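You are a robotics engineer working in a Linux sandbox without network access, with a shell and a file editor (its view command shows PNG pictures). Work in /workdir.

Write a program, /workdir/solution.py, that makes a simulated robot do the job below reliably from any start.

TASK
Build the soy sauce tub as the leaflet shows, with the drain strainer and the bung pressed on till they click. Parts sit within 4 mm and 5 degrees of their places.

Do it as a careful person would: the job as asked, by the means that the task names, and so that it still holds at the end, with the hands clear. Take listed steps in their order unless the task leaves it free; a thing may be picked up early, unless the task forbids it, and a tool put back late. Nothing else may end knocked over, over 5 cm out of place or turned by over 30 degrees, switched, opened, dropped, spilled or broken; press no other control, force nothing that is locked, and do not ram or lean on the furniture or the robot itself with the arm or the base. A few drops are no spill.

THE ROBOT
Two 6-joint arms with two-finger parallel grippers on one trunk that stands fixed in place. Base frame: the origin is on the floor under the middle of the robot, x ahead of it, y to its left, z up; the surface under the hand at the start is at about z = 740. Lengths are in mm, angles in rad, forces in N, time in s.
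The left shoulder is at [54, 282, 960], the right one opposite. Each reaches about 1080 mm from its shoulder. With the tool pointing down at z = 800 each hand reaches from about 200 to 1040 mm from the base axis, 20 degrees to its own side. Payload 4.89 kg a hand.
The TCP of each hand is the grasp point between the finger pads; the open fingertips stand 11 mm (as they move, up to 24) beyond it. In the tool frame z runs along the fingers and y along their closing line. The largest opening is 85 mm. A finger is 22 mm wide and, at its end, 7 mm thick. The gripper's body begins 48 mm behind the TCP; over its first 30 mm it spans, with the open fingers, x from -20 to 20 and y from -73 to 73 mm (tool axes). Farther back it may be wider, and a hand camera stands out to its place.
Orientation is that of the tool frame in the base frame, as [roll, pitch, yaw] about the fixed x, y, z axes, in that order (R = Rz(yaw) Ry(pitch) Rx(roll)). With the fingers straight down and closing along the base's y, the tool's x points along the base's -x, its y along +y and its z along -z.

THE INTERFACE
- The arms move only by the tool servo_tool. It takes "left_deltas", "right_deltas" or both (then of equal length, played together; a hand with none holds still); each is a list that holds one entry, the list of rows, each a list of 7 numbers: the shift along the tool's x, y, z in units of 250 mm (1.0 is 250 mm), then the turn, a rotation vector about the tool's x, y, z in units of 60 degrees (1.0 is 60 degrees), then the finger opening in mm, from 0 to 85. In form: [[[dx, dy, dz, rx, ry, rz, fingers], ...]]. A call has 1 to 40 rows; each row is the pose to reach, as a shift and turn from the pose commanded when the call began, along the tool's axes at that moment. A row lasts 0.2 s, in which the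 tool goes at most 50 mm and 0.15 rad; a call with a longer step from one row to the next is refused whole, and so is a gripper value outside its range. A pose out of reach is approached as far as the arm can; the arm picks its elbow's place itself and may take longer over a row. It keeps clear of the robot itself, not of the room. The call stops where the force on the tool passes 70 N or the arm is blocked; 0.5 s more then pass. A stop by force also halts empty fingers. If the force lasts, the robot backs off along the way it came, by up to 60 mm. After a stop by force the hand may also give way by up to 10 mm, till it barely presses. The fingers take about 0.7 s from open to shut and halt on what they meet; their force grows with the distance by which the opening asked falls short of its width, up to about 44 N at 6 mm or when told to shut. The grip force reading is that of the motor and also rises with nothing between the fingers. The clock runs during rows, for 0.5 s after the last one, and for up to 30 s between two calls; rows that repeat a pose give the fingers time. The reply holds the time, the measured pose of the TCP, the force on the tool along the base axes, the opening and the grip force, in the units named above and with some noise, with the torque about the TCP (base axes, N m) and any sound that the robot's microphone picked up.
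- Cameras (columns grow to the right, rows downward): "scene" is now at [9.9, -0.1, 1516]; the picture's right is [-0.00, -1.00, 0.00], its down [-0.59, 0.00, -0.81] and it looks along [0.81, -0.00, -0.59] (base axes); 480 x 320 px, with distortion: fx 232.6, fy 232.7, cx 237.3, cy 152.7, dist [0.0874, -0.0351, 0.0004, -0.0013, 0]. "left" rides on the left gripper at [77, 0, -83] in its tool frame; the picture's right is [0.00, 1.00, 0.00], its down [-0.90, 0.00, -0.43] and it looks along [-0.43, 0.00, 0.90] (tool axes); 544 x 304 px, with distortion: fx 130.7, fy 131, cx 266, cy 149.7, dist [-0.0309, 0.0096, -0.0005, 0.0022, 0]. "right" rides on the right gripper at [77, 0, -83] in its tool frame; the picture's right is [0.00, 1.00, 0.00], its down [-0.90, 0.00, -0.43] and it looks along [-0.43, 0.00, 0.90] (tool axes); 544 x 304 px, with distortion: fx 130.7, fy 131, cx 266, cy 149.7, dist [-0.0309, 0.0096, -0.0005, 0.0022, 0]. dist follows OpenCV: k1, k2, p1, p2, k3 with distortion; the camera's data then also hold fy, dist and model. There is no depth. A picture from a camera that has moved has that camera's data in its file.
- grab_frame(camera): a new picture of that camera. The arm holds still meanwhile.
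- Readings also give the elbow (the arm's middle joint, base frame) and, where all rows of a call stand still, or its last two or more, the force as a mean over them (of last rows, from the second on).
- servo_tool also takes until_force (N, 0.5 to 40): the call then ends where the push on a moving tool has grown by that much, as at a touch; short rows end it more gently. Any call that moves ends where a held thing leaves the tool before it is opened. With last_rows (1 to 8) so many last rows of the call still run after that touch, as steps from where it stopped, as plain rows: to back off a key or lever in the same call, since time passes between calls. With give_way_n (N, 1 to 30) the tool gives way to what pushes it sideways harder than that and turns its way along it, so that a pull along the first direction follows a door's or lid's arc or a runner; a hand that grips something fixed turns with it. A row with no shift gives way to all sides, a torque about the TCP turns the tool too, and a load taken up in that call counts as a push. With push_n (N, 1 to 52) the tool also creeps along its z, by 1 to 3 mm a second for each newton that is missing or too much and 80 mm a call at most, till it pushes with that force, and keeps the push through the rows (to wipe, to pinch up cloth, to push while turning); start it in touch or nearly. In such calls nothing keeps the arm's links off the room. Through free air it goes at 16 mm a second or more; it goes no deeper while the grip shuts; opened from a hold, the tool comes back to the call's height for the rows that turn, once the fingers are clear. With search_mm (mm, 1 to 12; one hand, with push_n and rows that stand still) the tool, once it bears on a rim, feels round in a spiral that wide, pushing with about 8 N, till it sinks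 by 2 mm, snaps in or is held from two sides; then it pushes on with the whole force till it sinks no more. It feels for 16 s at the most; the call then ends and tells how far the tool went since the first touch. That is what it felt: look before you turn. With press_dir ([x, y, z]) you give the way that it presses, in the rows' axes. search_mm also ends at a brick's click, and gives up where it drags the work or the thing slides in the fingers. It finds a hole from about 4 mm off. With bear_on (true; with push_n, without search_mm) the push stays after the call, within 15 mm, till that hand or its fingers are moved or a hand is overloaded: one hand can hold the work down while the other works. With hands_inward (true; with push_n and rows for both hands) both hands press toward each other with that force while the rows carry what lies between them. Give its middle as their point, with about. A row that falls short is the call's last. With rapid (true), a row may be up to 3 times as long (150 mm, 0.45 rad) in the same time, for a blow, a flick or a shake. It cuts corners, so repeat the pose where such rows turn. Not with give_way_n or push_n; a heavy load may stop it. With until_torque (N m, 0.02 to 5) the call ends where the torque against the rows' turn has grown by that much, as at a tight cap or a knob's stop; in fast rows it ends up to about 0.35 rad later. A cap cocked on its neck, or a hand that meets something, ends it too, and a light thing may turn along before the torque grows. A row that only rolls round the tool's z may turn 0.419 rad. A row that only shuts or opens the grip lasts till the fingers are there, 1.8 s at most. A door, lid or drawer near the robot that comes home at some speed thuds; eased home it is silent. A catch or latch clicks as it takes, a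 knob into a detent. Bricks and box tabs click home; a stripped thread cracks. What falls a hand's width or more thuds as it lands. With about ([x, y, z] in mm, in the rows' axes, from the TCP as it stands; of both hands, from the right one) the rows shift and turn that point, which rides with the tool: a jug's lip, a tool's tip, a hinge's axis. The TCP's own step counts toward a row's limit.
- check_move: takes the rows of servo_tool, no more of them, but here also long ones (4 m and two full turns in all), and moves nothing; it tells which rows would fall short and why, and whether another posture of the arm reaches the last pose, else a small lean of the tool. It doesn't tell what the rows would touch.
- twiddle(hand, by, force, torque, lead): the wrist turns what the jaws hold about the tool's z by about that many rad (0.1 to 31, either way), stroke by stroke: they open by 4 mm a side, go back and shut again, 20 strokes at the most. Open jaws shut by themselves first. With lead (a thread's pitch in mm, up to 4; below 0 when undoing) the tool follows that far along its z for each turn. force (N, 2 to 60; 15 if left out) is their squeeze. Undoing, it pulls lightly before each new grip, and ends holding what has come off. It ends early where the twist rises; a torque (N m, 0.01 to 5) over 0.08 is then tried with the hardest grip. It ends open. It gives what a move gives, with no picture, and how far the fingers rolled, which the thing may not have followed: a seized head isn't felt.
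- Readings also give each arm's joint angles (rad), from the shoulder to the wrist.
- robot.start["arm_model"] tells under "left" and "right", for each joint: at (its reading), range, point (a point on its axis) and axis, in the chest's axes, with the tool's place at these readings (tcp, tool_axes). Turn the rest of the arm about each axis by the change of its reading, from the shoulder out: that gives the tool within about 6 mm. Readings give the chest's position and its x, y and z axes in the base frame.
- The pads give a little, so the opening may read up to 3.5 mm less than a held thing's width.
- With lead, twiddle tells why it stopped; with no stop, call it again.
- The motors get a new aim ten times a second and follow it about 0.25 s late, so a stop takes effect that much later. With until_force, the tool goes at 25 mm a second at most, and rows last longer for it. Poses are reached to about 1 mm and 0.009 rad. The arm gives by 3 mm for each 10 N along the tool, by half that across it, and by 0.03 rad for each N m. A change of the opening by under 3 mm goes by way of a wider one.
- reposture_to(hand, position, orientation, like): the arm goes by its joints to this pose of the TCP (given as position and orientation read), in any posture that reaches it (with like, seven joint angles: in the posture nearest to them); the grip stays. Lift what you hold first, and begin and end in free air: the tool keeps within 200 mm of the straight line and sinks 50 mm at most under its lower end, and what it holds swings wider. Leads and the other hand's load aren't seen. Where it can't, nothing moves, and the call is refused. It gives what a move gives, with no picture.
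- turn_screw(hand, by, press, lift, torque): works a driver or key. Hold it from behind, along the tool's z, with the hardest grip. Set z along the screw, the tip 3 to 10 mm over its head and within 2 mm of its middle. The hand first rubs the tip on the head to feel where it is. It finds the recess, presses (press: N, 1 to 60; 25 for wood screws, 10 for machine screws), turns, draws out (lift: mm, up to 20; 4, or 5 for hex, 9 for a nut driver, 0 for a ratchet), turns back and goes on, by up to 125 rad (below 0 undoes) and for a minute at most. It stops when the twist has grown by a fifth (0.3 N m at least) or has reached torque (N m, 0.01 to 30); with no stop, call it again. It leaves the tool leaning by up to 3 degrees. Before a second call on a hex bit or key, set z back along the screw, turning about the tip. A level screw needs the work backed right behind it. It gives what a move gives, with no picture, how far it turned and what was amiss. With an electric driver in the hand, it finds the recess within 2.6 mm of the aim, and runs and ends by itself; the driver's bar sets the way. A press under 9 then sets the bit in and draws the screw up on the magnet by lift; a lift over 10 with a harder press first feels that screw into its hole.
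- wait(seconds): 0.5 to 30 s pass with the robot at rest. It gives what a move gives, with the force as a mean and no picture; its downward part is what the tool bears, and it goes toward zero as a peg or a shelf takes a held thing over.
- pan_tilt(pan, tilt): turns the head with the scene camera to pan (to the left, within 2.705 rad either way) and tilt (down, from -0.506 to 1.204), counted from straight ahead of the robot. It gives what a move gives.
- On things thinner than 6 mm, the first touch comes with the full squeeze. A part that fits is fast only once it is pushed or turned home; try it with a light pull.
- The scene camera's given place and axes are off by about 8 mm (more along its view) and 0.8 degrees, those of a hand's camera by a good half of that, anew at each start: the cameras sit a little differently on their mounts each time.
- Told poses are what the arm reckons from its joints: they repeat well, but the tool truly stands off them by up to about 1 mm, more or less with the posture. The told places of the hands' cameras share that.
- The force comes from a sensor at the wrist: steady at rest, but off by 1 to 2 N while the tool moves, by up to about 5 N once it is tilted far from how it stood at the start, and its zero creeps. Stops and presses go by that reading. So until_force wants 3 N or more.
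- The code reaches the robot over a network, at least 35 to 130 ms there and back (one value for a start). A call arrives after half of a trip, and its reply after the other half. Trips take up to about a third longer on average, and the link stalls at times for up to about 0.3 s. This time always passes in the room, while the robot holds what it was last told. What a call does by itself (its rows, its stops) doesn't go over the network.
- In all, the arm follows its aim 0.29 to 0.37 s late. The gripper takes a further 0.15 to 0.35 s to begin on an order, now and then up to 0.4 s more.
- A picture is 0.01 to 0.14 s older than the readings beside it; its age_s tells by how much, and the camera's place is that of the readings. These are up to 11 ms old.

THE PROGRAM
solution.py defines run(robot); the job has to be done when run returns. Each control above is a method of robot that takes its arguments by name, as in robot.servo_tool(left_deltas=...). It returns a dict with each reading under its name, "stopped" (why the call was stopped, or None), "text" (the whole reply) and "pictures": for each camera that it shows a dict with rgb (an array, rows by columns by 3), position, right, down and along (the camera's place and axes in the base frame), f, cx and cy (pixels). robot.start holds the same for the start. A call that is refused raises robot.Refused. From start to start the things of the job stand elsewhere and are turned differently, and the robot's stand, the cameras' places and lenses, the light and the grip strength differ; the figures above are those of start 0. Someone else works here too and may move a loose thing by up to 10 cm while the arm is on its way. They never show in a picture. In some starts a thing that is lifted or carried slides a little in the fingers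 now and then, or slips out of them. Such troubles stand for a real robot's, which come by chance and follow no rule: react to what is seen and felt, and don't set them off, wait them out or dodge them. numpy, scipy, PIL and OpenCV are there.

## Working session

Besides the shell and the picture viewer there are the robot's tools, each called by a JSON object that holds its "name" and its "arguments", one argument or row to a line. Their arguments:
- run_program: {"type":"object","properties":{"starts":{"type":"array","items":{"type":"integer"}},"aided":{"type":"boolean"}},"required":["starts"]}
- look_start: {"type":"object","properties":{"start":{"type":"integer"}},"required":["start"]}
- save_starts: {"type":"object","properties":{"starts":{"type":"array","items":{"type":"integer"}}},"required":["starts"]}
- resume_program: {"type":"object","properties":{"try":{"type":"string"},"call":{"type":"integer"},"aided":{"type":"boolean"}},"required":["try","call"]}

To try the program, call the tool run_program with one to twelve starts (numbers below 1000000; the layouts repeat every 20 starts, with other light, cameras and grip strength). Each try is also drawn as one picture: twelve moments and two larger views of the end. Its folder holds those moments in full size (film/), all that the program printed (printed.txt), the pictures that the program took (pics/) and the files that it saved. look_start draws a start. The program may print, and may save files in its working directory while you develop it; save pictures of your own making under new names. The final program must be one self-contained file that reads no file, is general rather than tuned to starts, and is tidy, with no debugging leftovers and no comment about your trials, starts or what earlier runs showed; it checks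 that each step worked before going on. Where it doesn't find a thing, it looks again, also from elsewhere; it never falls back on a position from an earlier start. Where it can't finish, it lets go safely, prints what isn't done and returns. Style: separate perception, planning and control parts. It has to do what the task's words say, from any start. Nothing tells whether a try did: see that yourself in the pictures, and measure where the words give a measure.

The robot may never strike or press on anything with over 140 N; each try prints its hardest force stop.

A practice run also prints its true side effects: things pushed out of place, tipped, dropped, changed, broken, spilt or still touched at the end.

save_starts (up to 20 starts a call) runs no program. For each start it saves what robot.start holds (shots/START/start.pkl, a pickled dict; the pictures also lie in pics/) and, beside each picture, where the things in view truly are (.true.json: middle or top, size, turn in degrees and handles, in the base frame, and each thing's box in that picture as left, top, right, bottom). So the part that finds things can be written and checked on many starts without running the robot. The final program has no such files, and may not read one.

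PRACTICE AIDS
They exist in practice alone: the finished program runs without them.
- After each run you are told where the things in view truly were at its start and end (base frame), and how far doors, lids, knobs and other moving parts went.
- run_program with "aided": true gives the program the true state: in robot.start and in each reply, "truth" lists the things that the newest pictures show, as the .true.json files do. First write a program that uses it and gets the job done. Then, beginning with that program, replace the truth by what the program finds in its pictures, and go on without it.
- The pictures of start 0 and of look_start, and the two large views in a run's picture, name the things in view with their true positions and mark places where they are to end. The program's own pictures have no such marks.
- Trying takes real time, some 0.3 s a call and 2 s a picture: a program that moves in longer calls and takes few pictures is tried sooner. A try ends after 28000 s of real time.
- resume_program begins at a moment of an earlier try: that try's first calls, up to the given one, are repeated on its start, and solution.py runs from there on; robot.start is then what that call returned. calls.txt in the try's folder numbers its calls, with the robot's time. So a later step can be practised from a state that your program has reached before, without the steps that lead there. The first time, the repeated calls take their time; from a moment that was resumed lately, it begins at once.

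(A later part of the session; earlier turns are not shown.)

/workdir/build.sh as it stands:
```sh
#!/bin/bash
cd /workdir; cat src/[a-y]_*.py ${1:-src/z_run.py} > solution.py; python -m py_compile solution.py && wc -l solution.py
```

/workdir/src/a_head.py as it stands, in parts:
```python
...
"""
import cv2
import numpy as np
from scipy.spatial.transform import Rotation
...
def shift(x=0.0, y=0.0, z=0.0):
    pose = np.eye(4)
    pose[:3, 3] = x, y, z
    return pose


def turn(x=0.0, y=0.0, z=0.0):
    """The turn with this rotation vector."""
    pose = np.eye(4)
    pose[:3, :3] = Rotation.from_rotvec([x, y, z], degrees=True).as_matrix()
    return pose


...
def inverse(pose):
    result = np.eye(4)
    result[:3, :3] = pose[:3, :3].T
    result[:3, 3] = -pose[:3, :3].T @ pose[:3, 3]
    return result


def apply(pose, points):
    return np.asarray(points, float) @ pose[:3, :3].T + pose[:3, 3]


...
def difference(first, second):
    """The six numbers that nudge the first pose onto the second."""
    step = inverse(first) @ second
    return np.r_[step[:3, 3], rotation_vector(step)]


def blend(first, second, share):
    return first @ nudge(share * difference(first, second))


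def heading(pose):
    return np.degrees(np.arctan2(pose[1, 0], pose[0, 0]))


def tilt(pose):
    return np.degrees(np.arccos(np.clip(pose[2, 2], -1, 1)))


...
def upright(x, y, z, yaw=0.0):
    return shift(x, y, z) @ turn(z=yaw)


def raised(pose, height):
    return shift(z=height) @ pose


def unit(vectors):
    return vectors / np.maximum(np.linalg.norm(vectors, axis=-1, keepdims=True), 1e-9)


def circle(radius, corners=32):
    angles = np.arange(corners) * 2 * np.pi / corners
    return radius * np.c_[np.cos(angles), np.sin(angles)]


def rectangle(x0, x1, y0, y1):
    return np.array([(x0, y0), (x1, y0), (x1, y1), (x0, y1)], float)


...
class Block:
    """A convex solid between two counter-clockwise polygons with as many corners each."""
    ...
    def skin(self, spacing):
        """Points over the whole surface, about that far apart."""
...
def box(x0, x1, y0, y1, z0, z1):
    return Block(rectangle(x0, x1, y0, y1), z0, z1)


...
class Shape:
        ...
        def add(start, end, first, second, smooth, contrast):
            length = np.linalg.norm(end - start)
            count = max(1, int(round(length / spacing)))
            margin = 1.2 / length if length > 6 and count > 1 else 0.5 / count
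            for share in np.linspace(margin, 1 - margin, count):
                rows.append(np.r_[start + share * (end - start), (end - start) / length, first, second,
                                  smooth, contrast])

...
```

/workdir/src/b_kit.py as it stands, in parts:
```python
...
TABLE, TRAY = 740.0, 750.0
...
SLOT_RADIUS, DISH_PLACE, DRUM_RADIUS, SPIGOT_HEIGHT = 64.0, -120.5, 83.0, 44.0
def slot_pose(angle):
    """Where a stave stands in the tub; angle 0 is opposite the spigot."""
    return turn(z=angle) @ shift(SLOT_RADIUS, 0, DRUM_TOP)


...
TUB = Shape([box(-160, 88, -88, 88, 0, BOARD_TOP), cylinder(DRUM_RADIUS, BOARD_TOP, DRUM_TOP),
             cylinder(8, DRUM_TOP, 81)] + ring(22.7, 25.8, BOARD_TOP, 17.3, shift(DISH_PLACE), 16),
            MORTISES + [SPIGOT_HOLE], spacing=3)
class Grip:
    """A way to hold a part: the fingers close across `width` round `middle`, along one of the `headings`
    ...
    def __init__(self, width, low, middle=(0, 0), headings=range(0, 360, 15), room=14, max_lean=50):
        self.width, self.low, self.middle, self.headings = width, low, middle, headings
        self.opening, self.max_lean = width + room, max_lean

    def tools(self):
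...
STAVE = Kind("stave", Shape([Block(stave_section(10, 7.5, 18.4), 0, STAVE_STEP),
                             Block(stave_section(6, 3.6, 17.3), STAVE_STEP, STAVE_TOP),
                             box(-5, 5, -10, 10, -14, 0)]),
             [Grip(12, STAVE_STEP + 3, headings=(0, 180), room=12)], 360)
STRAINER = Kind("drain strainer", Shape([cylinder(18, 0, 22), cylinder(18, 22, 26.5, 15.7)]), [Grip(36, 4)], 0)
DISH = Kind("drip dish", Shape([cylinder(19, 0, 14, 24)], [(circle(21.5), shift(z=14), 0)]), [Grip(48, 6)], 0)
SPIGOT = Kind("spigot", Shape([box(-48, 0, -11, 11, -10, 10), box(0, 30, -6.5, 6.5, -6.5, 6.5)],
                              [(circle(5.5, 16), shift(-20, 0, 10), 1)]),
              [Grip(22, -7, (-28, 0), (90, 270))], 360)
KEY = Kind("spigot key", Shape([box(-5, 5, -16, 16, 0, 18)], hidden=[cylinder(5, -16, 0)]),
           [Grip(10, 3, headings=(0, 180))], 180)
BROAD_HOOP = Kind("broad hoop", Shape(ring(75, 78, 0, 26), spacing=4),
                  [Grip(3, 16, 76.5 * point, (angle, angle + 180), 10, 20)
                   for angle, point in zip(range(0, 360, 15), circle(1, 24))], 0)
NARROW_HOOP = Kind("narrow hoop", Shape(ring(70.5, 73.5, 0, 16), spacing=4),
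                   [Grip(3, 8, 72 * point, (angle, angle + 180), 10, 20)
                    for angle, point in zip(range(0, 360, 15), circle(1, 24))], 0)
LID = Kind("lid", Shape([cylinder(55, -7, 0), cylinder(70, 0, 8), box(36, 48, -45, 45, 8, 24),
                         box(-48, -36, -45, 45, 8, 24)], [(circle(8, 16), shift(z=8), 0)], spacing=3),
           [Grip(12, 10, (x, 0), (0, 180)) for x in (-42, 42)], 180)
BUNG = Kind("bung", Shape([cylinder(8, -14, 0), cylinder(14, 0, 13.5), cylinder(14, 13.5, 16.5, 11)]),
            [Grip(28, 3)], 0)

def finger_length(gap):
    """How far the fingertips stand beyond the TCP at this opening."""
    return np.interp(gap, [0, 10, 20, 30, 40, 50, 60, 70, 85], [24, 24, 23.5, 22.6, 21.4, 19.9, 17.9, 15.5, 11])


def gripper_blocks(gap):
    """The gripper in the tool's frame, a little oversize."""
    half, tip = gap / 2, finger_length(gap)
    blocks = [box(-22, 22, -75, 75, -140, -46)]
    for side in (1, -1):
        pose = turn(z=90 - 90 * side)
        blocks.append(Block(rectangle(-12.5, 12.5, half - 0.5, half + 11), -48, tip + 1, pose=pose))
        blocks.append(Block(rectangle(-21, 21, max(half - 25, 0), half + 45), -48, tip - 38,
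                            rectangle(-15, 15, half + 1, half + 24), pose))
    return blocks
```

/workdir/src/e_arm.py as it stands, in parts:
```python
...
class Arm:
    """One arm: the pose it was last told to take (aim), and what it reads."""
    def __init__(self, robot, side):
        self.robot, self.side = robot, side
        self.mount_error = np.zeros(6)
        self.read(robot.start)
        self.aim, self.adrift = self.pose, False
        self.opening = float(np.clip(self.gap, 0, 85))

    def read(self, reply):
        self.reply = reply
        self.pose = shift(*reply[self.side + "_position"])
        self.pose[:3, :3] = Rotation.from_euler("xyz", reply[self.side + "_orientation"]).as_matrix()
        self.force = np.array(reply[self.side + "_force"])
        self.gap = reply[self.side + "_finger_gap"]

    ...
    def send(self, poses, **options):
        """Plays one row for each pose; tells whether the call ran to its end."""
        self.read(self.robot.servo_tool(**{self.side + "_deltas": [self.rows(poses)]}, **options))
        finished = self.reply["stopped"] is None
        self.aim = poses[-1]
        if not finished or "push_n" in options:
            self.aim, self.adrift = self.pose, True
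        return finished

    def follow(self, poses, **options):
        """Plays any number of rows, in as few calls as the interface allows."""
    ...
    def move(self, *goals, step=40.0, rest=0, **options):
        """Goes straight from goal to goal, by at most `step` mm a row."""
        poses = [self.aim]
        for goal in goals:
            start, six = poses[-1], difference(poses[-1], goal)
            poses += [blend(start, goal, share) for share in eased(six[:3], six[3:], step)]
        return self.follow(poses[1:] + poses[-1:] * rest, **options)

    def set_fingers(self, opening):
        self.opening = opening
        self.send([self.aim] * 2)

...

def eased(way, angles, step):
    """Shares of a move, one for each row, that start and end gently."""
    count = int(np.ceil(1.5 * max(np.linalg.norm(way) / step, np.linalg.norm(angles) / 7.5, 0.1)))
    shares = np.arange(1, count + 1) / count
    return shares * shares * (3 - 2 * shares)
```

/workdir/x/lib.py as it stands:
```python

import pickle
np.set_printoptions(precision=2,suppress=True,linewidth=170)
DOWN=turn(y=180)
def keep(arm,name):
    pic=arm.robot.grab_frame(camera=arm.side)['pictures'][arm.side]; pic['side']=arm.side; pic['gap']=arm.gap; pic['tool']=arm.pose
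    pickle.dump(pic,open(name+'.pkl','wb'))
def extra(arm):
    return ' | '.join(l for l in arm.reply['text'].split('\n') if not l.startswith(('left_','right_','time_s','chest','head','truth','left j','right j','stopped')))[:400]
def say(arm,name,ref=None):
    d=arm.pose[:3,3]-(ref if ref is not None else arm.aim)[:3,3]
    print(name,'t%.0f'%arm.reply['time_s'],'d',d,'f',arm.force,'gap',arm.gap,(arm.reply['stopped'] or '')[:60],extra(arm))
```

```bash
cd /workdir
python - <<'E'
s=open('src/b_kit.py').read()
s=s[:s.index('def gripper_blocks')]+'''def gripper_blocks(gap, spare=0.0):
    """The gripper in the tool's frame, with its fingers oversize by `spare`."""
    half, tip = gap / 2, finger_length(gap)
    blocks = [box(-21, 21, -64 - gap / 8, 64 + gap / 8, -140, -46)]
    for pose in (turn(), turn(z=180)):
        pad = rectangle(-11 - spare, 11 + spare, half - spare / 3, half + 8 + 2 * spare)
        blocks.append(Block(pad, -48, tip + spare, pose=pose))
        blocks.append(Block(rectangle(-21, 21, max(half - 25, 0), half + 45), -48, tip - 36,
                            rectangle(-15, 15, half + 1, half + 22), pose))
    return blocks


@functools.cache
def hand_skin(gap):
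    """Points on the gripper, its camera and the wrist, in the tool's frame."""
    body, *fingers = gripper_blocks(gap)
    bulk = [body, box(38, 105, -18, 18, -115, -73), Block(circle(42, 12), -250, -74)]
    return np.vstack([block.skin(3.5) for block in fingers[::2]] + [block.skin(7) for block in fingers[1::2]]
                     + [block.skin(11) for block in bulk])
'''
s=s.replace('''        self.opening, self.max_lean = width + room, max_lean
''','''        self.opening, self.release, self.max_lean = width + room, width + 7, max_lean
''')
s=s.replace("[Grip(10, 3, headings=(0, 180))], 180)","[Grip(10, 3, headings=(0, 180)), Grip(32, 3, headings=(90, 270))], 180)")
open('src/b_kit.py','w').write(s)
s=open('src/a_head.py').read()
s=s.replace('import cv2\n','import functools\nimport itertools\n\nimport cv2\n')
open('src/a_head.py','w').write(s)
s=open('src/c_see.py').read()
s=s.replace('gripper_blocks(gap)','gripper_blocks(gap, 1.5)')
open('src/c_see.py','w').write(s)
s=open('src/e_arm.py').read()
s=s.replace('''        self.aim, self.adrift = self.pose, False
''','''        self.aim, self.reach = self.pose, Reach(side)
''')
s=s.replace('''        self.aim = poses[-1]
        if not finished or "push_n" in options:
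            self.aim, self.adrift = self.pose, True
        return finished
''','''        travel = np.linalg.norm(difference(self.aim, poses[-1]))
        resting = len(poses) > 1 and poses[-1] is poses[-2]
        if not finished or "push_n" in options:
            self.aim = self.pose
        else:
            self.aim = blend(poses[-1], self.pose, min(1.0, travel / 40) if resting else 0.0)
        return finished
''')
s=s.replace('''def eased(way, angles, step):
    """Shares of a move, one for each row, that start and end gently."""
    count = int(np.ceil(1.5 * max(np.linalg.norm(way) / step, np.linalg.norm(angles) / 7.5, 0.1)))
    shares = np.arange(1, count + 1) / count
    return shares * shares * (3 - 2 * shares)
''','').rstrip()+'\n'
s=s.replace('''        poses = [self.aim]
        for goal in goals:
            start, six = poses[-1], difference(poses[-1], goal)
            poses += [blend(start, goal, share) for share in eased(six[:3], six[3:], step)]
        return self.follow(poses[1:] + poses[-1:] * rest, **options)
''','''        poses = [self.aim]
        for goal in goals:
            poses += list(self.reach.leg(poses[-1], goal, step))
        return self.follow(poses[1:] + poses[-1:] * rest, **options)
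''')
open('src/e_arm.py','w').write(s)
E
cat > src/d_plan.py <<'E'


# ======================================================================================================
# Planning
# ======================================================================================================

class Stuck(Exception):
    """The job cannot go on."""


class Reach:
    """What one arm can reach, from the lengths of its links."""

    WRIST, HEEL, OFFSET, MOST_STRETCH, MOST_ROLL = 242.0, 100.0, 134.0, 806.0, 166.0

    def __init__(self, side):
        self.sign = 1 if side == "left" else -1
        self.root = np.array([60.0, 420.0 * self.sign, 960.0])

    def _wrist(self, positions, pointing):
        """The wrist's middle, the normal of the arm's plane and the axis of the wrist's middle joint."""
        wrist = positions - self.WRIST * pointing
        x, y, _ = (wrist - self.root).T
        swing = np.arctan2(y, x) + self.sign * np.arcsin(self.OFFSET / np.maximum(np.hypot(x, y), self.OFFSET))
        across = np.stack([-np.sin(swing), np.cos(swing), 0 * swing], -1)
        return wrist, across, unit(np.cross(pointing, across))

    def posture(self, poses):
        """For each pose: the arm's stretch, the last joint's roll, and points in the wrist and forearm."""
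        pointing = poses[:, :3, 2]
        wrist, across, axis = self._wrist(poses[:, :3, 3], pointing)
        heel = wrist - self.HEEL * axis
        forearm = heel + self.sign * self.OFFSET * across
        stretch = np.linalg.norm(forearm - self.root, axis=1)
        stretch[(np.abs(np.sum(pointing * across, 1)) > 0.93) | (stretch < 250)] = np.inf
        roll = np.degrees(np.arctan2(np.sum(poses[:, :3, 1] * axis, 1), -np.sum(poses[:, :3, 0] * axis, 1)))
        return stretch, roll, np.stack([wrist, heel, forearm, 0.8 * forearm + 0.2 * self.root], 1)

    def strain(self, poses):
        """A cost that grows toward the limits of the arm and is infinite beyond them."""
        stretch, roll, _ = self.posture(poses)
        cost = np.maximum(np.minimum(stretch, 1e4) - 760, 0) / 3 + np.maximum(np.abs(roll) - 140, 0) / 3
        return np.where((stretch < self.MOST_STRETCH) & (np.abs(roll) < self.MOST_ROLL), cost, np.inf)

    def between(self, start, end, shares):
        """Poses on the straight way from start to end, with the last joint kept within its range."""
        shares = np.asarray(shares, float)[:, None]
        first, last = np.radians(self.posture(np.array([start, end]))[1])
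        positions = start[:3, 3] + shares * (end[:3, 3] - start[:3, 3])
        pointing = unit(start[:3, 2] + shares * (end[:3, 2] - start[:3, 2]))
        axis, roll = self._wrist(positions, pointing)[2], first + shares * (last - first)
        x = -np.cos(roll) * axis - np.sin(roll) * np.cross(pointing, axis)
        poses = np.tile(np.eye(4), (len(shares), 1, 1))
        poses[:, :3] = np.stack([x, np.cross(pointing, x), pointing, positions], -1)
        return poses

    def extent(self, start, end):
        """The length of that way, and the angle by which the tool turns on it."""
        poses = self.between(start, end, np.linspace(0, 1, 9))
        turns = Rotation.from_matrix(poses[:-1, :3, :3].transpose(0, 2, 1) @ poses[1:, :3, :3]).magnitude()
        return np.linalg.norm(end[:3, 3] - start[:3, 3]), 8 * np.degrees(turns.max())

    def leg(self, start, end, step):
        """That way as rows that start and end gently."""
        length, angle = self.extent(start, end)
        count = int(np.ceil(1.5 * max(length / step, angle / 7.5, 0.1)))
        shares = np.arange(1, count + 1) / count
        return self.between(start, end, shares * shares * (3 - 2 * shares))


class Room:
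    """How high everything on the table stands, in cells of 1 mm."""

    CORNER, SIZE, LEAFLET = np.array([400.0, -700.0]), (800, 1400), 975.0

    def __init__(self, things, floor=TRAY):
        """things are (shape, pose); behind them all the leaflet leans back."""
        self.heights, self.grown = np.full(self.SIZE, floor, np.float32), {}
        solids = [apply(pose, np.vstack([block.low, block.high])) for shape, pose in things for block in shape.blocks]
        for corners in sorted(solids, key=lambda corners: corners[:, 2].max()):
            outline = cv2.convexHull(np.round(16 * (corners[:, :2] - self.CORNER)[:, ::-1]).astype(np.int32))
            cv2.fillConvexPoly(self.heights, outline, max(floor, corners[:, 2].max()), shift=4)
        slope = TABLE + 1.73 * (np.arange(self.SIZE[0]) + self.CORNER[0] - self.LEAFLET)
        self.heights = np.maximum(self.heights, np.minimum(slope, 1010)[:, None].astype(np.float32))

    def spare(self, points, margin):
        """How high the points are above whatever stands within the margin of them."""
        if margin not in self.grown:
            kernel = cv2.getStructuringElement(cv2.MORPH_ELLIPSE if margin < 8 else cv2.MORPH_RECT,
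                                               (2 * margin + 1,) * 2)
            self.grown[margin] = cv2.dilate(self.heights, kernel)
        cells = np.clip((points[..., :2] - self.CORNER + 0.5).astype(int), 0, np.array(self.SIZE) - 1)
        return points[..., 2] - self.grown[margin][cells[..., 0], cells[..., 1]]

    def allows(self, reach, poses, skin, margin, above=None):
        """Whether the arm reaches all these poses, with the skin that far from everything."""
        poses = np.reshape(poses, (-1, 4, 4))
        if np.isinf(reach.strain(poses)).any() or self.spare(reach.posture(poses)[2], 55).min() < 68:
            return False
        points = skin @ poses[:, :3, :3].transpose(0, 2, 1) + poses[:, None, :3, 3]
        return self.spare(points, margin).min() >= (margin if above is None else above)


def plan_route(reach, room, start, goal, skin):
    """Stations of a free way from start to goal: straight up, across and straight down. None if there is none."""
    def stations(pose, margin):
        lifted = [raised(pose, height) for height in (0, 15, 30, 50, 75, 105, 140, 180, 225)]
        return [pose for pose in lifted if room.allows(reach, pose, skin, margin)]

    def is_free(first, second, margin):
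        length, angle = reach.extent(first, second)
        shares = np.linspace(0, 1, 3 + int((length + 2.5 * angle) / 12))
        return all(room.allows(reach, reach.between(first, second, part), skin, margin)
                   for part in (shares[::4], shares))

    def length(way):
        return np.linalg.norm(np.diff([pose[:3, 3] for pose in way], axis=0), axis=1).sum()

    for margin in (12, 6):
        ways = []
        for first, last in itertools.product(stations(start, margin), stations(goal, margin)):
            ways.append([start, first, last, goal])
            middle = reach.between(first, last, [0.5])[0]
            for back, up in ((0, 60), (90, 20), (180, 60)):
                ways.append([start, first, shift(-back, 0, up) @ middle, last, goal])
        for way in sorted(ways, key=lambda way: length(way) + 60 * len(way)):
            if all(is_free(*pair, margin) for pair in zip(way[1:-2], way[2:-1])):
                return [pose for before, pose in zip(way, way[1:]) if not np.allclose(before, pose)]
    return None


class Carry:
    """A plan for one part: which arm takes it how (tool is in the part's frame), and where it goes."""

    def __init__(self, arm, thing, grip, tool, target, cost):
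        self.arm, self.thing, self.grip, self.tool, self.target, self.cost = arm, thing, grip, tool, target, cost


def laden_skin(kind, tool, gap):
    return np.vstack([hand_skin(gap), apply(inverse(tool), kind.skin)])


def plan_carry(arms, room, thing, target, entry):
    """The easiest way to take the thing to the target pose, by way of the entry: a shift in the base frame."""
    kind, options = thing.kind, []
    targets = np.array([target @ turn(z=angle) for angle in range(0, 360, kind.symmetry or 15)])
    for arm, grip in itertools.product(arms, kind.grips):
        tools = np.array(list(grip.tools()))
        picks, places = thing.pose @ tools, (targets[:, None] @ tools).reshape(-1, 4, 4)
        strain = arm.reach.strain
        costs = strain(picks) + strain(shift(z=45) @ picks) + np.degrees(np.arccos(-tools[:, 2, 2])) / 2
        costs = np.tile(costs, len(targets)) + strain(places) + strain(shift(z=30) @ entry @ places)
        costs += 2 * (1 - np.sum(np.tile(picks[:, :3, 0], (len(targets), 1)) * places[:, :3, 0], 1))
        for index in np.argsort(costs)[:min(400, np.isfinite(costs).sum())]:
            options.append(Carry(arm, thing, grip, tools[index % len(tools)], targets[index // len(tools)],
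                                 costs[index]))
    trials = [(carry.cost + penalty, margin, carry) for carry in options for margin, penalty in ((5, 0), (2, 8), (1, 20))]
    for cost, margin, carry in sorted(trials, key=lambda trial: trial[0]):
        reach, grip, pick, place = carry.arm.reach, carry.grip, thing.pose @ carry.tool, carry.target @ carry.tool
        if (room.allows(reach, pick, hand_skin(grip.opening), margin, 1)
                and room.allows(reach, place, hand_skin(grip.release), margin, 1)
                and room.allows(reach, [blend(place, entry @ place, share) for share in (0, 0.3, 0.6, 1)],
                                hand_skin(grip.width), margin, 1)
                and plan_route(reach, room, pick, entry @ place, laden_skin(kind, carry.tool, grip.width))):
            carry.cost = cost
            return carry
    return None
E
cat >> x/lib.py <<'E'

class Thing:
    def __init__(s,kind,pose): s.kind,s.pose,s.placed=kind,pose,False
def oracle(tub=upright(860.1,-33.15,740,-5.15)):
    T=[Thing(STRAINER,upright(903.7,-413.3,750)),Thing(DISH,upright(738,135,750)),Thing(SPIGOT,upright(788.3,-381.3,768.4,90)),Thing(KEY,upright(688.5,-409.9,768)),
       Thing(BROAD_HOOP,upright(871,-263,750)),Thing(NARROW_HOOP,upright(701,-263,750)),Thing(LID,upright(698.6,294.8,757)),Thing(BUNG,upright(663,165,764))]
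    T+=[Thing(STAVE,upright(x,115+48*k,764)) for x in (818,913) for k in range(6)]
    return tub,T
def room_of(tub,T,without=None): return Room([(TUB,tub)]+[(t.kind.shape,t.pose) for t in T if t is not without])
ORDER=[0,-30,-60,-90,30,60,90,120,150,240,210,180]
def steps():
    S=[(STRAINER,shift(z=72),(0,0,16)),(DISH,shift(DISH_PLACE,0,14),(0,0,12)),(SPIGOT,shift(-83,0,44),(-38,0,0)),(KEY,shift(-103,0,54),(0,0,24))]
    done=set()
    for a in ORDER:
        l,r=(a+30)%360 in done,(a-30)%360 in done
        S.append((STAVE,slot_pose(a),(30,0,17) if l and r else (3,-16,17) if l else (3,16,17) if r else (0,0,20))); done.add(a%360)
    return S+[(BROAD_HOOP,shift(z=182-14),(0,0,22)),(NARROW_HOOP,shift(z=182-6),(0,0,14)),(LID,shift(z=182),(0,0,15)),(BUNG,shift(z=190),(0,0,22))]
def choose(arms,tub,T,kind,target,off):
    target=tub@target; entry=shift(*(target[:3,:3]@np.array(off,float)))
    C=[c for t in T if t.kind is kind and not t.placed for c in [plan_carry(arms,room_of(tub,T,t),t,target,entry)] if c]
    return (min(C,key=lambda c:c.cost) if C else None),entry
E
cat > t2.py <<'E'
from dev import *
import time,json
exec(open('x/lib.py').read())
class A: 
    def __init__(s,side): s.side=side; s.reach=Reach(side)
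arms=[A('left'),A('right')]
import kin
P=upright(800,100,900,30)@turn(y=160); print(arms[0].reach.posture(P[None])[:2],kin.stretch('left',P[:3,3],P[:3,:3]),arms[1].reach.posture(P[None])[:2],kin.stretch('right',P[:3,3],P[:3,:3]),len(hand_skin(20)))
print(np.abs(arms[0].reach.between(P,P,[.5])[0]-P).max())
for st in map(int,sys.argv[1:]):
    t=json.load(open(f'shots/{st}/pics/000_scene.true.json'))['things'][0]
    yaw=t['yaw']+90; tub,T=oracle(upright(*t['centre'][:2],740,yaw)@shift(36))
    print('start',st,tub[:2,3],yaw)
    for kind,target,off in steps():
        t0=time.time(); c,entry=choose(arms,tub,T,kind,target,off)
        if not c: print(kind.name,'NONE',heading(target),'%.1fs'%(time.time()-t0)); continue
        print(kind.name,round(heading(target)),c.arm.side,c.thing.pose[:2,3],'lean %.0f'%(180-tilt(c.tool)),'cam',(c.target@c.tool)[:3,0],'cost %.0f %.1fs'%(c.cost,time.time()-t0))
        c.thing.pose=c.target; c.thing.placed=True
        if kind is BROAD_HOOP: c.thing.pose=tub@shift(z=72)
        if kind is NARROW_HOOP: c.thing.pose=tub@shift(z=154)
E
python t2.py 2
```

```text
(array([666.39]), array([-46.47])) 666.3852250970501 (array([729.32]), array([-3.55])) 729.3158568764097 2568
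2.220446049250313e-16
start 2 [859.86 -33.14] -5.0
drain strainer 0 right [ 903.7 -413.3] lean 10 cam [-0.98  0.09 -0.17] cost 5 0.1s
drip dish 0 left [738. 135.] lean 0 cam [-1.    0.09 -0.  ] cost 0 0.1s
spigot 0 right [ 788.3 -381.3] lean 0 cam [-1.    0.09 -0.  ] cost 2 0.1s
spigot key 0 right [ 688.5 -409.9] lean 0 cam [-1.    0.09 -0.  ] cost 0 0.1s
stave 0 right [818. 115.] lean 50 cam [-0.06 -0.64 -0.77] cost 29 0.7s
stave -30 right [818. 163.] lean 40 cam [0.44 0.63 0.64] cost 22 1.1s
stave -60 right [818. 211.] lean 50 cam [-0.58 -0.27 -0.77] cost 32 1.4s
stave -90 left [818. 259.] lean 40 cam [-0.76  0.07 -0.64] cost 21 11.0s
stave 30 left [818. 307.] lean 45 cam [ 0.3  -0.64  0.71] cost 23 0.4s
stave 60 left [818. 355.] lean 20 cam [-0.77  0.54 -0.34] cost 19 0.3s
stave 90 left [913. 355.] lean 15 cam [-0.96  0.08 -0.26] cost 20 0.3s
stave 120 left [913. 307.] lean 10 cam [-0.89 -0.42 -0.17] cost 20 0.6s
stave 150 left [913. 211.] lean 40 cam [0.44 0.63 0.64] cost 25 0.2s
stave -120 left [913. 259.] lean 15 cam [-0.79  0.55 -0.26] cost 40 0.2s
stave -150 left [913. 163.] lean 0 cam [ 0.42 -0.91 -0.  ] cost 65 0.1s
stave 180 left [913. 115.] lean 10 cam [0.09 0.98 0.17] cost 79 0.1s
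broad hoop 0 right [ 871. -263.] lean 0 cam [ 0.42 -0.91 -0.  ] cost 0 0.1s
narrow hoop 0 right [ 701. -263.] lean 0 cam [ 0.42 -0.91 -0.  ] cost 0 0.1s
lid 0 right [698.6 294.8] lean 20 cam [0.08 0.94 0.34] cost 10 0.1s
bung 0 right [663. 165.] lean 15 cam [-0.88 -0.41 -0.26] cost 8 0.1s/workdir/src/d_plan.py:151: RuntimeWarning: invalid value encountered in arccos
  costs = strain(picks) + strain(shift(z=45) @ picks) + np.degrees(np.arccos(-tools[:, 2, 2])) / 2
```

```bash
cd /workdir; python - <<'E'
s=open('src/d_plan.py').read()
s=s.replace("np.degrees(np.arccos(-tools[:, 2, 2])) / 2","np.degrees(np.arccos(np.clip(-tools[:, 2, 2], -1, 1))) / 2\n        costs += np.maximum(65 - np.linalg.norm((tools @ CAMERA)[:, :2] - grip.middle, axis=1), 0) / 3")
s=s.replace('''        for way in sorted(ways, key=lambda way: length(way) + 60 * len(way)):''','''        for way in sorted(ways, key=lambda way: length(way) + 60 * len(way))[:150]:''')
open('src/d_plan.py','w').write(s)
s=open('src/b_kit.py').read()
s=s.replace('''def finger_length(gap):''','''CAMERA = np.array([77.0, 0.0, -83.0, 1.0])


def finger_length(gap):''')
open('src/b_kit.py','w').write(s)
E
cat > x/e7.py <<'E'
import time
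def goto(arm,room,goal,skin,rest=2):
    way=plan_route(arm.reach,room,arm.aim,goal,skin)
    if way is None: raise Stuck('no route')
    arm.move(*way,rest=rest)
    if arm.reply['stopped']: say(arm,'STOP')
    e=difference(goal,arm.pose)
    if np.abs(e).max()>.3: arm.move(goal,rest=2)
def park(arm,room):
    goto(arm,room,upright(520,arm.reach.sign*450,1020)@DOWN,hand_skin(int(arm.opening)),0)
def run(robot):
    L,R=arms=[Arm(robot,'left'),Arm(robot,'right')]
    tub,T=oracle(); last=None
    for a in arms: park(a,room_of(tub,T))
    for n,(kind,target,off) in enumerate(steps()):
        c,entry=choose(arms,tub,T,kind,target,off); arm=c.arm
        print('==',n,kind.name,round(heading(target)),arm.side,'lean %.0f'%(180-tilt(c.tool)),'t',arm.reply['time_s'])
        if last and last is not arm: park(last,room_of(tub,T))
        last=arm; pick,place=c.thing.pose@c.tool,c.target@c.tool
        arm.opening=c.grip.opening
        goto(arm,room_of(tub,T),raised(pick,35),hand_skin(c.grip.opening))
        arm.move(pick,step=15,rest=2); e0=arm.pose[:3,3]-pick[:3,3]
        arm.set_fingers(0); print(' pick',e0,arm.pose[:3,3]-pick[:3,3],arm.force,arm.gap)
        room=room_of(tub,T,c.thing)
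        goto(arm,room,entry@place,laden_skin(kind,c.tool,c.grip.width)); say(arm,' entry',entry@place); keep(arm,f'in{n}')
        way=-entry[:3,3]
        if kind is STAVE:
            arm.move(raised(place,17),step=8,rest=2,until_force=6); say(arm,' over',raised(place,17)); way=np.array([0,0,-1.])
        if kind in (BROAD_HOOP,NARROW_HOOP):
            arm.move(place,step=4,until_force=4); say(arm,' on',place)
        else:
            arm.move(shift(*(3*unit(way)))@place,step=4,until_force=6); say(arm,' seat',place)
            if np.linalg.norm(arm.pose[:3,3]-place[:3,3])>2.5:
                arm.move(shift(*(3*unit(way)))@place,step=4,until_force=15); say(arm,' seat2',place)
        arm.set_fingers(c.grip.release); say(arm,' open',place)
        c.thing.pose=c.target; c.thing.placed=True
        arm.move(raised(arm.aim,30),step=15); print(' ',extra(arm)); keep(arm,f'out{n}')
        if kind is BROAD_HOOP: c.thing.pose=tub@shift(z=72)
        if kind is NARROW_HOOP: c.thing.pose=tub@shift(z=154)
    park(last,room_of(tub,T))
E
cat x/lib.py x/e7.py > x/cur.py; ./build.sh x/cur.py; python t2.py 2 | cut -c1-100 | tail -20
```

```text
771 solution.py
drain strainer 0 right [ 903.7 -413.3] lean 10 cam [-0.56 -0.81 -0.17] cost 5 0.1s
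drip dish 0 left [738. 135.] lean 0 cam [-1.    0.09 -0.  ] cost 0 0.1s
spigot 0 right [ 788.3 -381.3] lean 0 cam [-1.    0.09 -0.  ] cost 2 0.1s
spigot key 0 right [ 688.5 -409.9] lean 0 cam [-1.    0.09 -0.  ] cost 0 0.1s
stave 0 right [818. 115.] lean 50 cam [-0.06 -0.64 -0.77] cost 29 0.6s
stave -30 right [818. 163.] lean 40 cam [-0.44 -0.63 -0.64] cost 22 1.1s
stave -60 right [818. 211.] lean 50 cam [-0.58 -0.27 -0.77] cost 32 1.4s
stave -90 left [818. 259.] lean 40 cam [-0.76  0.07 -0.64] cost 21 10.4s
stave 30 left [818. 307.] lean 45 cam [-0.3   0.64 -0.71] cost 23 0.4s
stave 60 left [818. 355.] lean 20 cam [-0.77  0.54 -0.34] cost 19 0.3s
stave 90 left [913. 355.] lean 15 cam [-0.96  0.08 -0.26] cost 20 0.3s
stave 120 left [913. 307.] lean 10 cam [-0.89 -0.42 -0.17] cost 20 0.4s
stave 150 left [913. 211.] lean 40 cam [-0.44 -0.63 -0.64] cost 25 0.2s
stave -120 left [913. 259.] lean 15 cam [-0.79  0.55 -0.26] cost 40 0.2s
stave -150 left [913. 163.] lean 0 cam [ 0.42 -0.91 -0.  ] cost 65 0.1s
stave 180 left [913. 115.] lean 10 cam [-0.09 -0.98 -0.17] cost 79 0.1s
broad hoop 0 right [ 871. -263.] lean 0 cam [-0.17  0.98 -0.  ] cost 0 0.1s
narrow hoop 0 right [ 701. -263.] lean 0 cam [-0.17  0.98 -0.  ] cost 0 0.1s
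lid 0 right [698.6 294.8] lean 20 cam [-0.08 -0.94 -0.34] cost 10 0.1s
bung 0 right [663. 165.] lean 15 cam [-0.88 -0.41 -0.26] cost 8 0.1s
```

{"name": "run_program", "arguments": {
  "starts": [2]
}}

```text
start 2: the program crashed; ended at 421 s after 190 calls; force stops 0; side effects: none; picture: runs/010_start2/film.png
truly, at the start (base frame, mm): tub bottom middle [824.0, -30.0, 780.0], turned -95.0 degrees; stave middle [820.0, 355.0, 812.0], turned -90.0 degrees; stave middle [820.0, 307.0, 812.0], turned -90.0 degrees; stave middle [820.0, 259.0, 812.0], turned -90.0 degrees; stave middle [820.0, 211.0, 812.0], turned -90.0 degrees; stave middle [820.0, 163.0, 812.0], turned -90.0 degrees; stave middle [820.0, 115.0, 812.0], turned -90.0 degrees; stave middle [915.0, 355.0, 812.0], turned -90.0 degrees; stave middle [915.0, 307.0, 812.0], turned -90.0 degrees; stave middle [915.0, 259.0, 812.0], turned -90.0 degrees; stave middle [915.0, 211.0, 812.0], turned -90.0 degrees; stave middle [915.0, 163.0, 812.0], turned -90.0 degrees; stave middle [915.0, 115.0, 812.0], turned -90.0 degrees; broad hoop middle [871.0, -263.0, 763.0], turned -90.0 degrees; narrow hoop middle [701.0, -263.0, 758.0], turned -90.0 degrees; drip dish middle [738.0, 135.0, 757.0], turned -90.0 degrees
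truly, at the end (base frame, mm): tub bottom middle [824.0, -30.0, 780.0], turned -95.0 degrees; stave middle [898.0, 20.0, 860.0], turned -35.0 degrees; stave middle [920.0, -6.0, 860.0], turned -66.0 degrees; stave middle [854.0, -99.0, 860.0], turned 175.0 degrees; stave middle [888.0, -93.0, 860.0], turned -154.0 degrees; stave middle [914.0, -71.0, 860.0], turned -125.0 degrees; stave middle [926.0, -39.0, 860.0], turned -94.0 degrees; stave middle [833.0, 27.0, 860.0], turned 25.0 degrees; stave middle [822.0, -87.0, 860.0], turned 145.0 degrees; stave middle [645.0, 34.0, 748.0], turned -60.0 degrees; stave middle [806.0, 5.0, 860.0], turned 55.0 degrees; stave middle [800.0, -60.0, 860.0], turned 115.0 degrees; stave middle [915.0, 115.0, 812.0], turned -90.0 degrees; broad hoop middle [871.0, -263.0, 763.0], turned -90.0 degrees; narrow hoop middle [701.0, -263.0, 758.0], turned -90.0 degrees; drip dish middle [773.0, 135.0, 757.0], turned -86.0 degrees
1  1. ] gap 10.8 stopped in row 6 (left hand): the force on the tool changed  
 open t303 d [-0.37  0.45 13.31] f [ 0.6 -1.  -0.1] gap 18.8  heard: thud
  
== 11 stave 120 left lean 10 t 304.5
 pick [-0.2   0.4   0.35] [-0.2   0.4   0.45] [-0.5  0.1 -0.1] 10.8
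 entry t324 d [ 0.51 -0.3   0.35] f [ 0.2 -0.7 -0.8] gap 10.8  
 over t326 d [-0.27  0.29 -0.15] f [-0.3 -0.1 -0.1] gap 10.8  
 seat t329 d [0.03 0.19 0.35] f [0.6 0.3 0.4] gap 10.8 stopped in row 8 (left hand): the force on the tool changed  
 open t331 d [0.03 0.09 0.35] f [0.  0.  0.3] gap 18.8  
  
== 12 stave 150 left lean 40 t 331.9
 pick [0.2  0.36 0.22] [0.2  0.46 0.22] [-1.4 -0.8 -0.4] 10.8
 entry t356 d [-0.29  0.3  -0.38] f [ 2.1 -0.7 -0.5] gap 10.8  
 over t358 d [0.44 0.54 0.42] f [ 1.9 -0.7 -1. ] gap 10.8  
 seat t360 d [ 0.34  0.34 12.92] f [ 1.9 -0.9  0.3] gap 10.8 stopped in row 5 (left hand): the force on the tool changed  
 seat2 t362 d [-0.26 -0.46  0.12] f [ 2.4 -0.8  5.1] gap 10.8  
 open t364 d [-0.26 -0.46  0.12] f [ 1.8 -0.8 -0.3] gap 18.8  
  
== 13 stave -120 left lean 15 t 364.8
 pick [ 0.    0.94 -0.33] [ 0.    0.94 -0.23] [ 0.2 -0.3  0.1] 10.8
 entry t385 d [ 0.27  0.21 -0.23] f [-0.4 -0.4 -0.6] gap 10.8  
 over t387 d [ 0.06  0.37 -0.13] f [-0.3 -0.2 -0.6] gap 10.8  
 seat t389 d [-0.64  0.27  0.97] f [-0.8 -0.2  0.6] gap 10.8 stopped in row 8 (left hand): the force on the tool changed  
 open t391 d [0.56 0.07 0.97] f [-0.2 -0.2 -0.4] gap 18.8  
  
== 14 stave -150 left lean 0 t 392.1
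 pick [ 0.7 -0.1  0.1] [ 0.6 -0.1  0.2] [-0.4 -0.4 -0.1] 10.8
 entry t413 d [ 0.52  0.09 -0.2 ] f [-0.4  0.  -0.5] gap 10.8  
 over t415 d [-0.03 -0.15  0.1 ] f [-0.2 -0.1 -0.5] gap 10.8  
 seat t418 d [-0.13  0.15  0.7 ] f [-0.4 -0.3  0.2] gap 10.8 stopped in row 8 (left hand): the force on the tool changed  
 open t419 d [-0.13  0.05  0.7 ] f [-0.6 -0.4  0.1] gap 18.8  
  
== 15 stave 180 left lean 10 t 420.5
Traceback (most recent call last):
  File "solution.py", line 752, in run
    goto(arm,room_of(tub,T),raised(pick,35),hand_skin(c.grip.opening))
    ~~~~^^^^^^^^^^^^^^^^^^^^^^^^^^^^^^^^^^^^^^^^^^^^^^^^^^^^^^^^^^^^^^
  File "solution.py", line 735, in goto
    if way is None: raise Stuck('no route')
                    ^^^^^^^^^^^^^^^^^^^^^^^
<run_path>.Stuck: no route
```

```bash
cd /workdir; sed 's/stopped in row \([0-9]*\).*changed/F\1/' runs/010_start2/printed.txt | grep -v '^ *$' | head -75 | cut -c1-170
```

```text
== 0 drain strainer 0 right lean 10 t 6.4
 pick [0.5  0.1  0.14] [0.4  0.   0.04] [-0.4  0.5  0.2] 35.5
 entry t23 d [-0.04  0.28 -0.36] f [-0.7  0.   0.1] gap 35.5  
 seat t25 d [0.06 0.28 0.04] f [ 0.1  0.4 -0.3] gap 35.5 F8 heard: snap
 open t27 d [-0.04 -0.62  0.04] f [-0.4  0.1  0.3] gap 43.6  
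== 1 drip dish 0 left lean 0 t 2.3
 pick [ 0.   0.  -0.9] [ 0.   0.1 -0.6] [ 0.   0.4 -0.2] 0.0
 entry t48 d [-0.39  0.13  0.1 ] f [-0.4  0.1 -0.2] gap 0.0  
 seat t51 d [-0.19  0.13 -0.6 ] f [0.1 0.1 0.5] gap 0.0 F6  
 open t52 d [ 0.51 -0.17 -0.8 ] f [ 0.  -0.2 -0.2] gap 54.8  
== 2 spigot 0 right lean 0 t 34.6
 pick [ 0.1  -0.2  -0.22] [ 0.1  -0.4  -0.32] [0.  1.2 0.9] 22.1
 entry t78 d [-0.3   0.08 -0.22] f [ 0.6  0.  -0.1] gap 22.1  
 seat t82 d [-0.25  0.19 -0.22] f [-1.5  0.4  0.4] gap 22.1 stopped in row 16 (right hand): the force on the tool change 
 open t84 d [-0.25  0.19 -0.22] f [-0.6  0.7  0.2] gap 28.8  
== 3 spigot key 0 right lean 0 t 85.4
 pick [0.3  0.6  0.24] [0.3  0.5  0.34] [-0.1  0.5  0.6] 31.9
 entry t102 d [ 0.08  0.3  -0.06] f [-0.2  0.5  0.5] gap 31.9  
 seat t105 d [ 0.28  0.8  -1.16] f [-0.4 -0.1  5.3] gap 31.9  
 open t106 d [ 0.28  0.8  -0.96] f [-0.2  0.4  0.4] gap 38.9  
== 4 stave 0 right lean 50 t 107.6
 pick [0.3  0.62 0.41] [0.2  0.52 0.41] [-0.6  1.4  1.7] 10.8
 entry t125 d [ 0.24  0.45 -0.59] f [-0.9  1.8  1.4] gap 10.8  
 over t126 d [ 0.24  0.55 -0.49] f [-0.8  1.5  1.2] gap 10.8  
 seat t129 d [-0.06  0.75  0.61] f [-1.1  1.5  1.7] gap 10.8 F8 
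 open t130 d [-0.06  0.75  0.61] f [-0.7  1.   1.4] gap 18.8  
== 5 stave -30 right lean 40 t 131.3
 pick [-0.1   0.34 -0.08] [-0.1   0.34  0.02] [-0.6  0.8  1.4] 10.8
 entry t148 d [ 0.04 -0.26  0.12] f [-1.6  0.6  0.4] gap 11.2  
 over t150 d [0.08 0.43 0.12] f [-1.7  1.1  1.2] gap 11.2  
 seat t152 d [-0.02  0.53 -0.08] f [-2.4  0.8  4.8] gap 11.2  
 open t154 d [-0.12  0.53 -0.08] f [-1.4  1.   0.9] gap 18.8  
== 6 stave -60 right lean 50 t 155.6
 pick [ 0.1  -0.58  0.41] [ 0.1  -0.58  0.41] [-0.7  1.   1.4] 11.2
 entry t174 d [ 0.06 -0.12  0.31] f [-1.6  0.7 -0.2] gap 11.2  
 over t176 d [ 0.4   0.33 -0.19] f [-2.8 -0.4  0. ] gap 11.2  
 seat t178 d [-0.7   0.23 13.11] f [-2.1  0.6 -0.1] gap 11.2 F5 
 seat2 t180 d [-0.2  -0.17  0.31] f [-3.5  0.3  5.4] gap 11.2  
 open t182 d [-0.1  -0.17  0.41] f [-2.3  0.7  0.6] gap 18.8  
== 7 stave -90 left lean 40 t 60.6
 pick [-0.1   0.24 -0.28] [-0.1   0.24 -0.18] [ 2.1  0.1 -0.4] 11.2
 entry t221 d [ 0.04 -0.09  0.12] f [ 1.7 -1.3 -0.9] gap 11.2  
 over t223 d [ 0.03  0.26 -0.08] f [ 0.8 -1.  -0.5] gap 11.2  
 seat t225 d [-0.17 -0.04 -0.08] f [ 0.6 -0.7  4.5] gap 11.2  
 open t227 d [-0.17 -0.04 -0.08] f [ 1.  -1.3 -0.3] gap 18.8  
== 8 stave 30 left lean 45 t 228.6
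 pick [-0.1   0.22  0.42] [-0.1   0.12  0.42] [-1.  -0.2 -0.1] 10.8
 entry t247 d [ 0.22 -0.55 -0.38] f [-0.3 -0.5 -0.6] gap 10.8  
 over t249 d [-0.29 -0.27  0.02] f [-0.2 -0.5 -0.8] gap 10.8  
 seat t251 d [-0.19 -0.47  0.12] f [-1.8 -1.   4. ] gap 10.8  
 open t253 d [-0.19 -0.37  0.12] f [-0.9 -0.8 -0.7] gap 18.8  
== 9 stave 60 left lean 35 t 254.5
 pick [-0.2   0.48  0.41] [-0.3   0.48  0.41] [-1.   0.3  0. ] 10.8
 entry t270 d [-0.12  0.65 -0.19] f [ 0.2 -1.2 -0.3] gap 10.8  
 over t272 d [-0.68  0.81  0.11] f [-0.3 -0.9 -0.4] gap 10.8  
 seat t275 d [-0.68 -0.19  0.41] f [ 0.3 -1.6  0.4] gap 10.8 F8  
 open t277 d [0.62 0.01 0.51] f [ 0.  -1.7 -0.5] gap 18.8  
== 10 stave 90 left lean 35 t 277.9
 pick [-0.2  -0.42  0.01] [-0.2  -0.32  0.11] [-0.8 -0.4 -0.3] 10.8
 entry t296 d [-0.4   0.42  0.01] f [ 0.6 -1.3 -0.5] gap 10.8  
 over t298 d [-0.37  0.25  0.21] f [-2.4  0.1  0.7] gap 10.8  
 seat t300 d [-0.07  0.35 14.21] f [-0.7 -1.6  0.8] gap 10.8 F5  
 seat2 t301 d [-0.37  0.25 14.01] f [ 0.8 -1.1  1. ] gap 10.8 F6  
 open t303 d [-0.37  0.45 13.31] f [ 0.6 -1.  -0.1] gap 18.8  heard: thud
== 11 stave 120 left lean 10 t 304.5
 pick [-0.2   0.4   0.35] [-0.2   0.4   0.45] [-0.5  0.1 -0.1] 10.8
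 entry t324 d [ 0.51 -0.3   0.35] f [ 0.2 -0.7 -0.8] gap 10.8  
 over t326 d [-0.27  0.29 -0.15] f [-0.3 -0.1 -0.1] gap 10.8  
 seat t329 d [0.03 0.19 0.35] f [0.6 0.3 0.4] gap 10.8 F8  
 open t331 d [0.03 0.09 0.35] f [0.  0.  0.3] gap 18.8  
== 12 stave 150 left lean 40 t 331.9
 pick [0.2  0.36 0.22] [0.2  0.46 0.22] [-1.4 -0.8 -0.4] 10.8
 entry t356 d [-0.29  0.3  -0.38] f [ 2.1 -0.7 -0.5] gap 10.8  
 over t358 d [0.44 0.54 0.42] f [ 1.9 -0.7 -1. ] gap 10.8  
 seat t360 d [ 0.34  0.34 12.92] f [ 1.9 -0.9  0.3] gap 10.8 F5  
```

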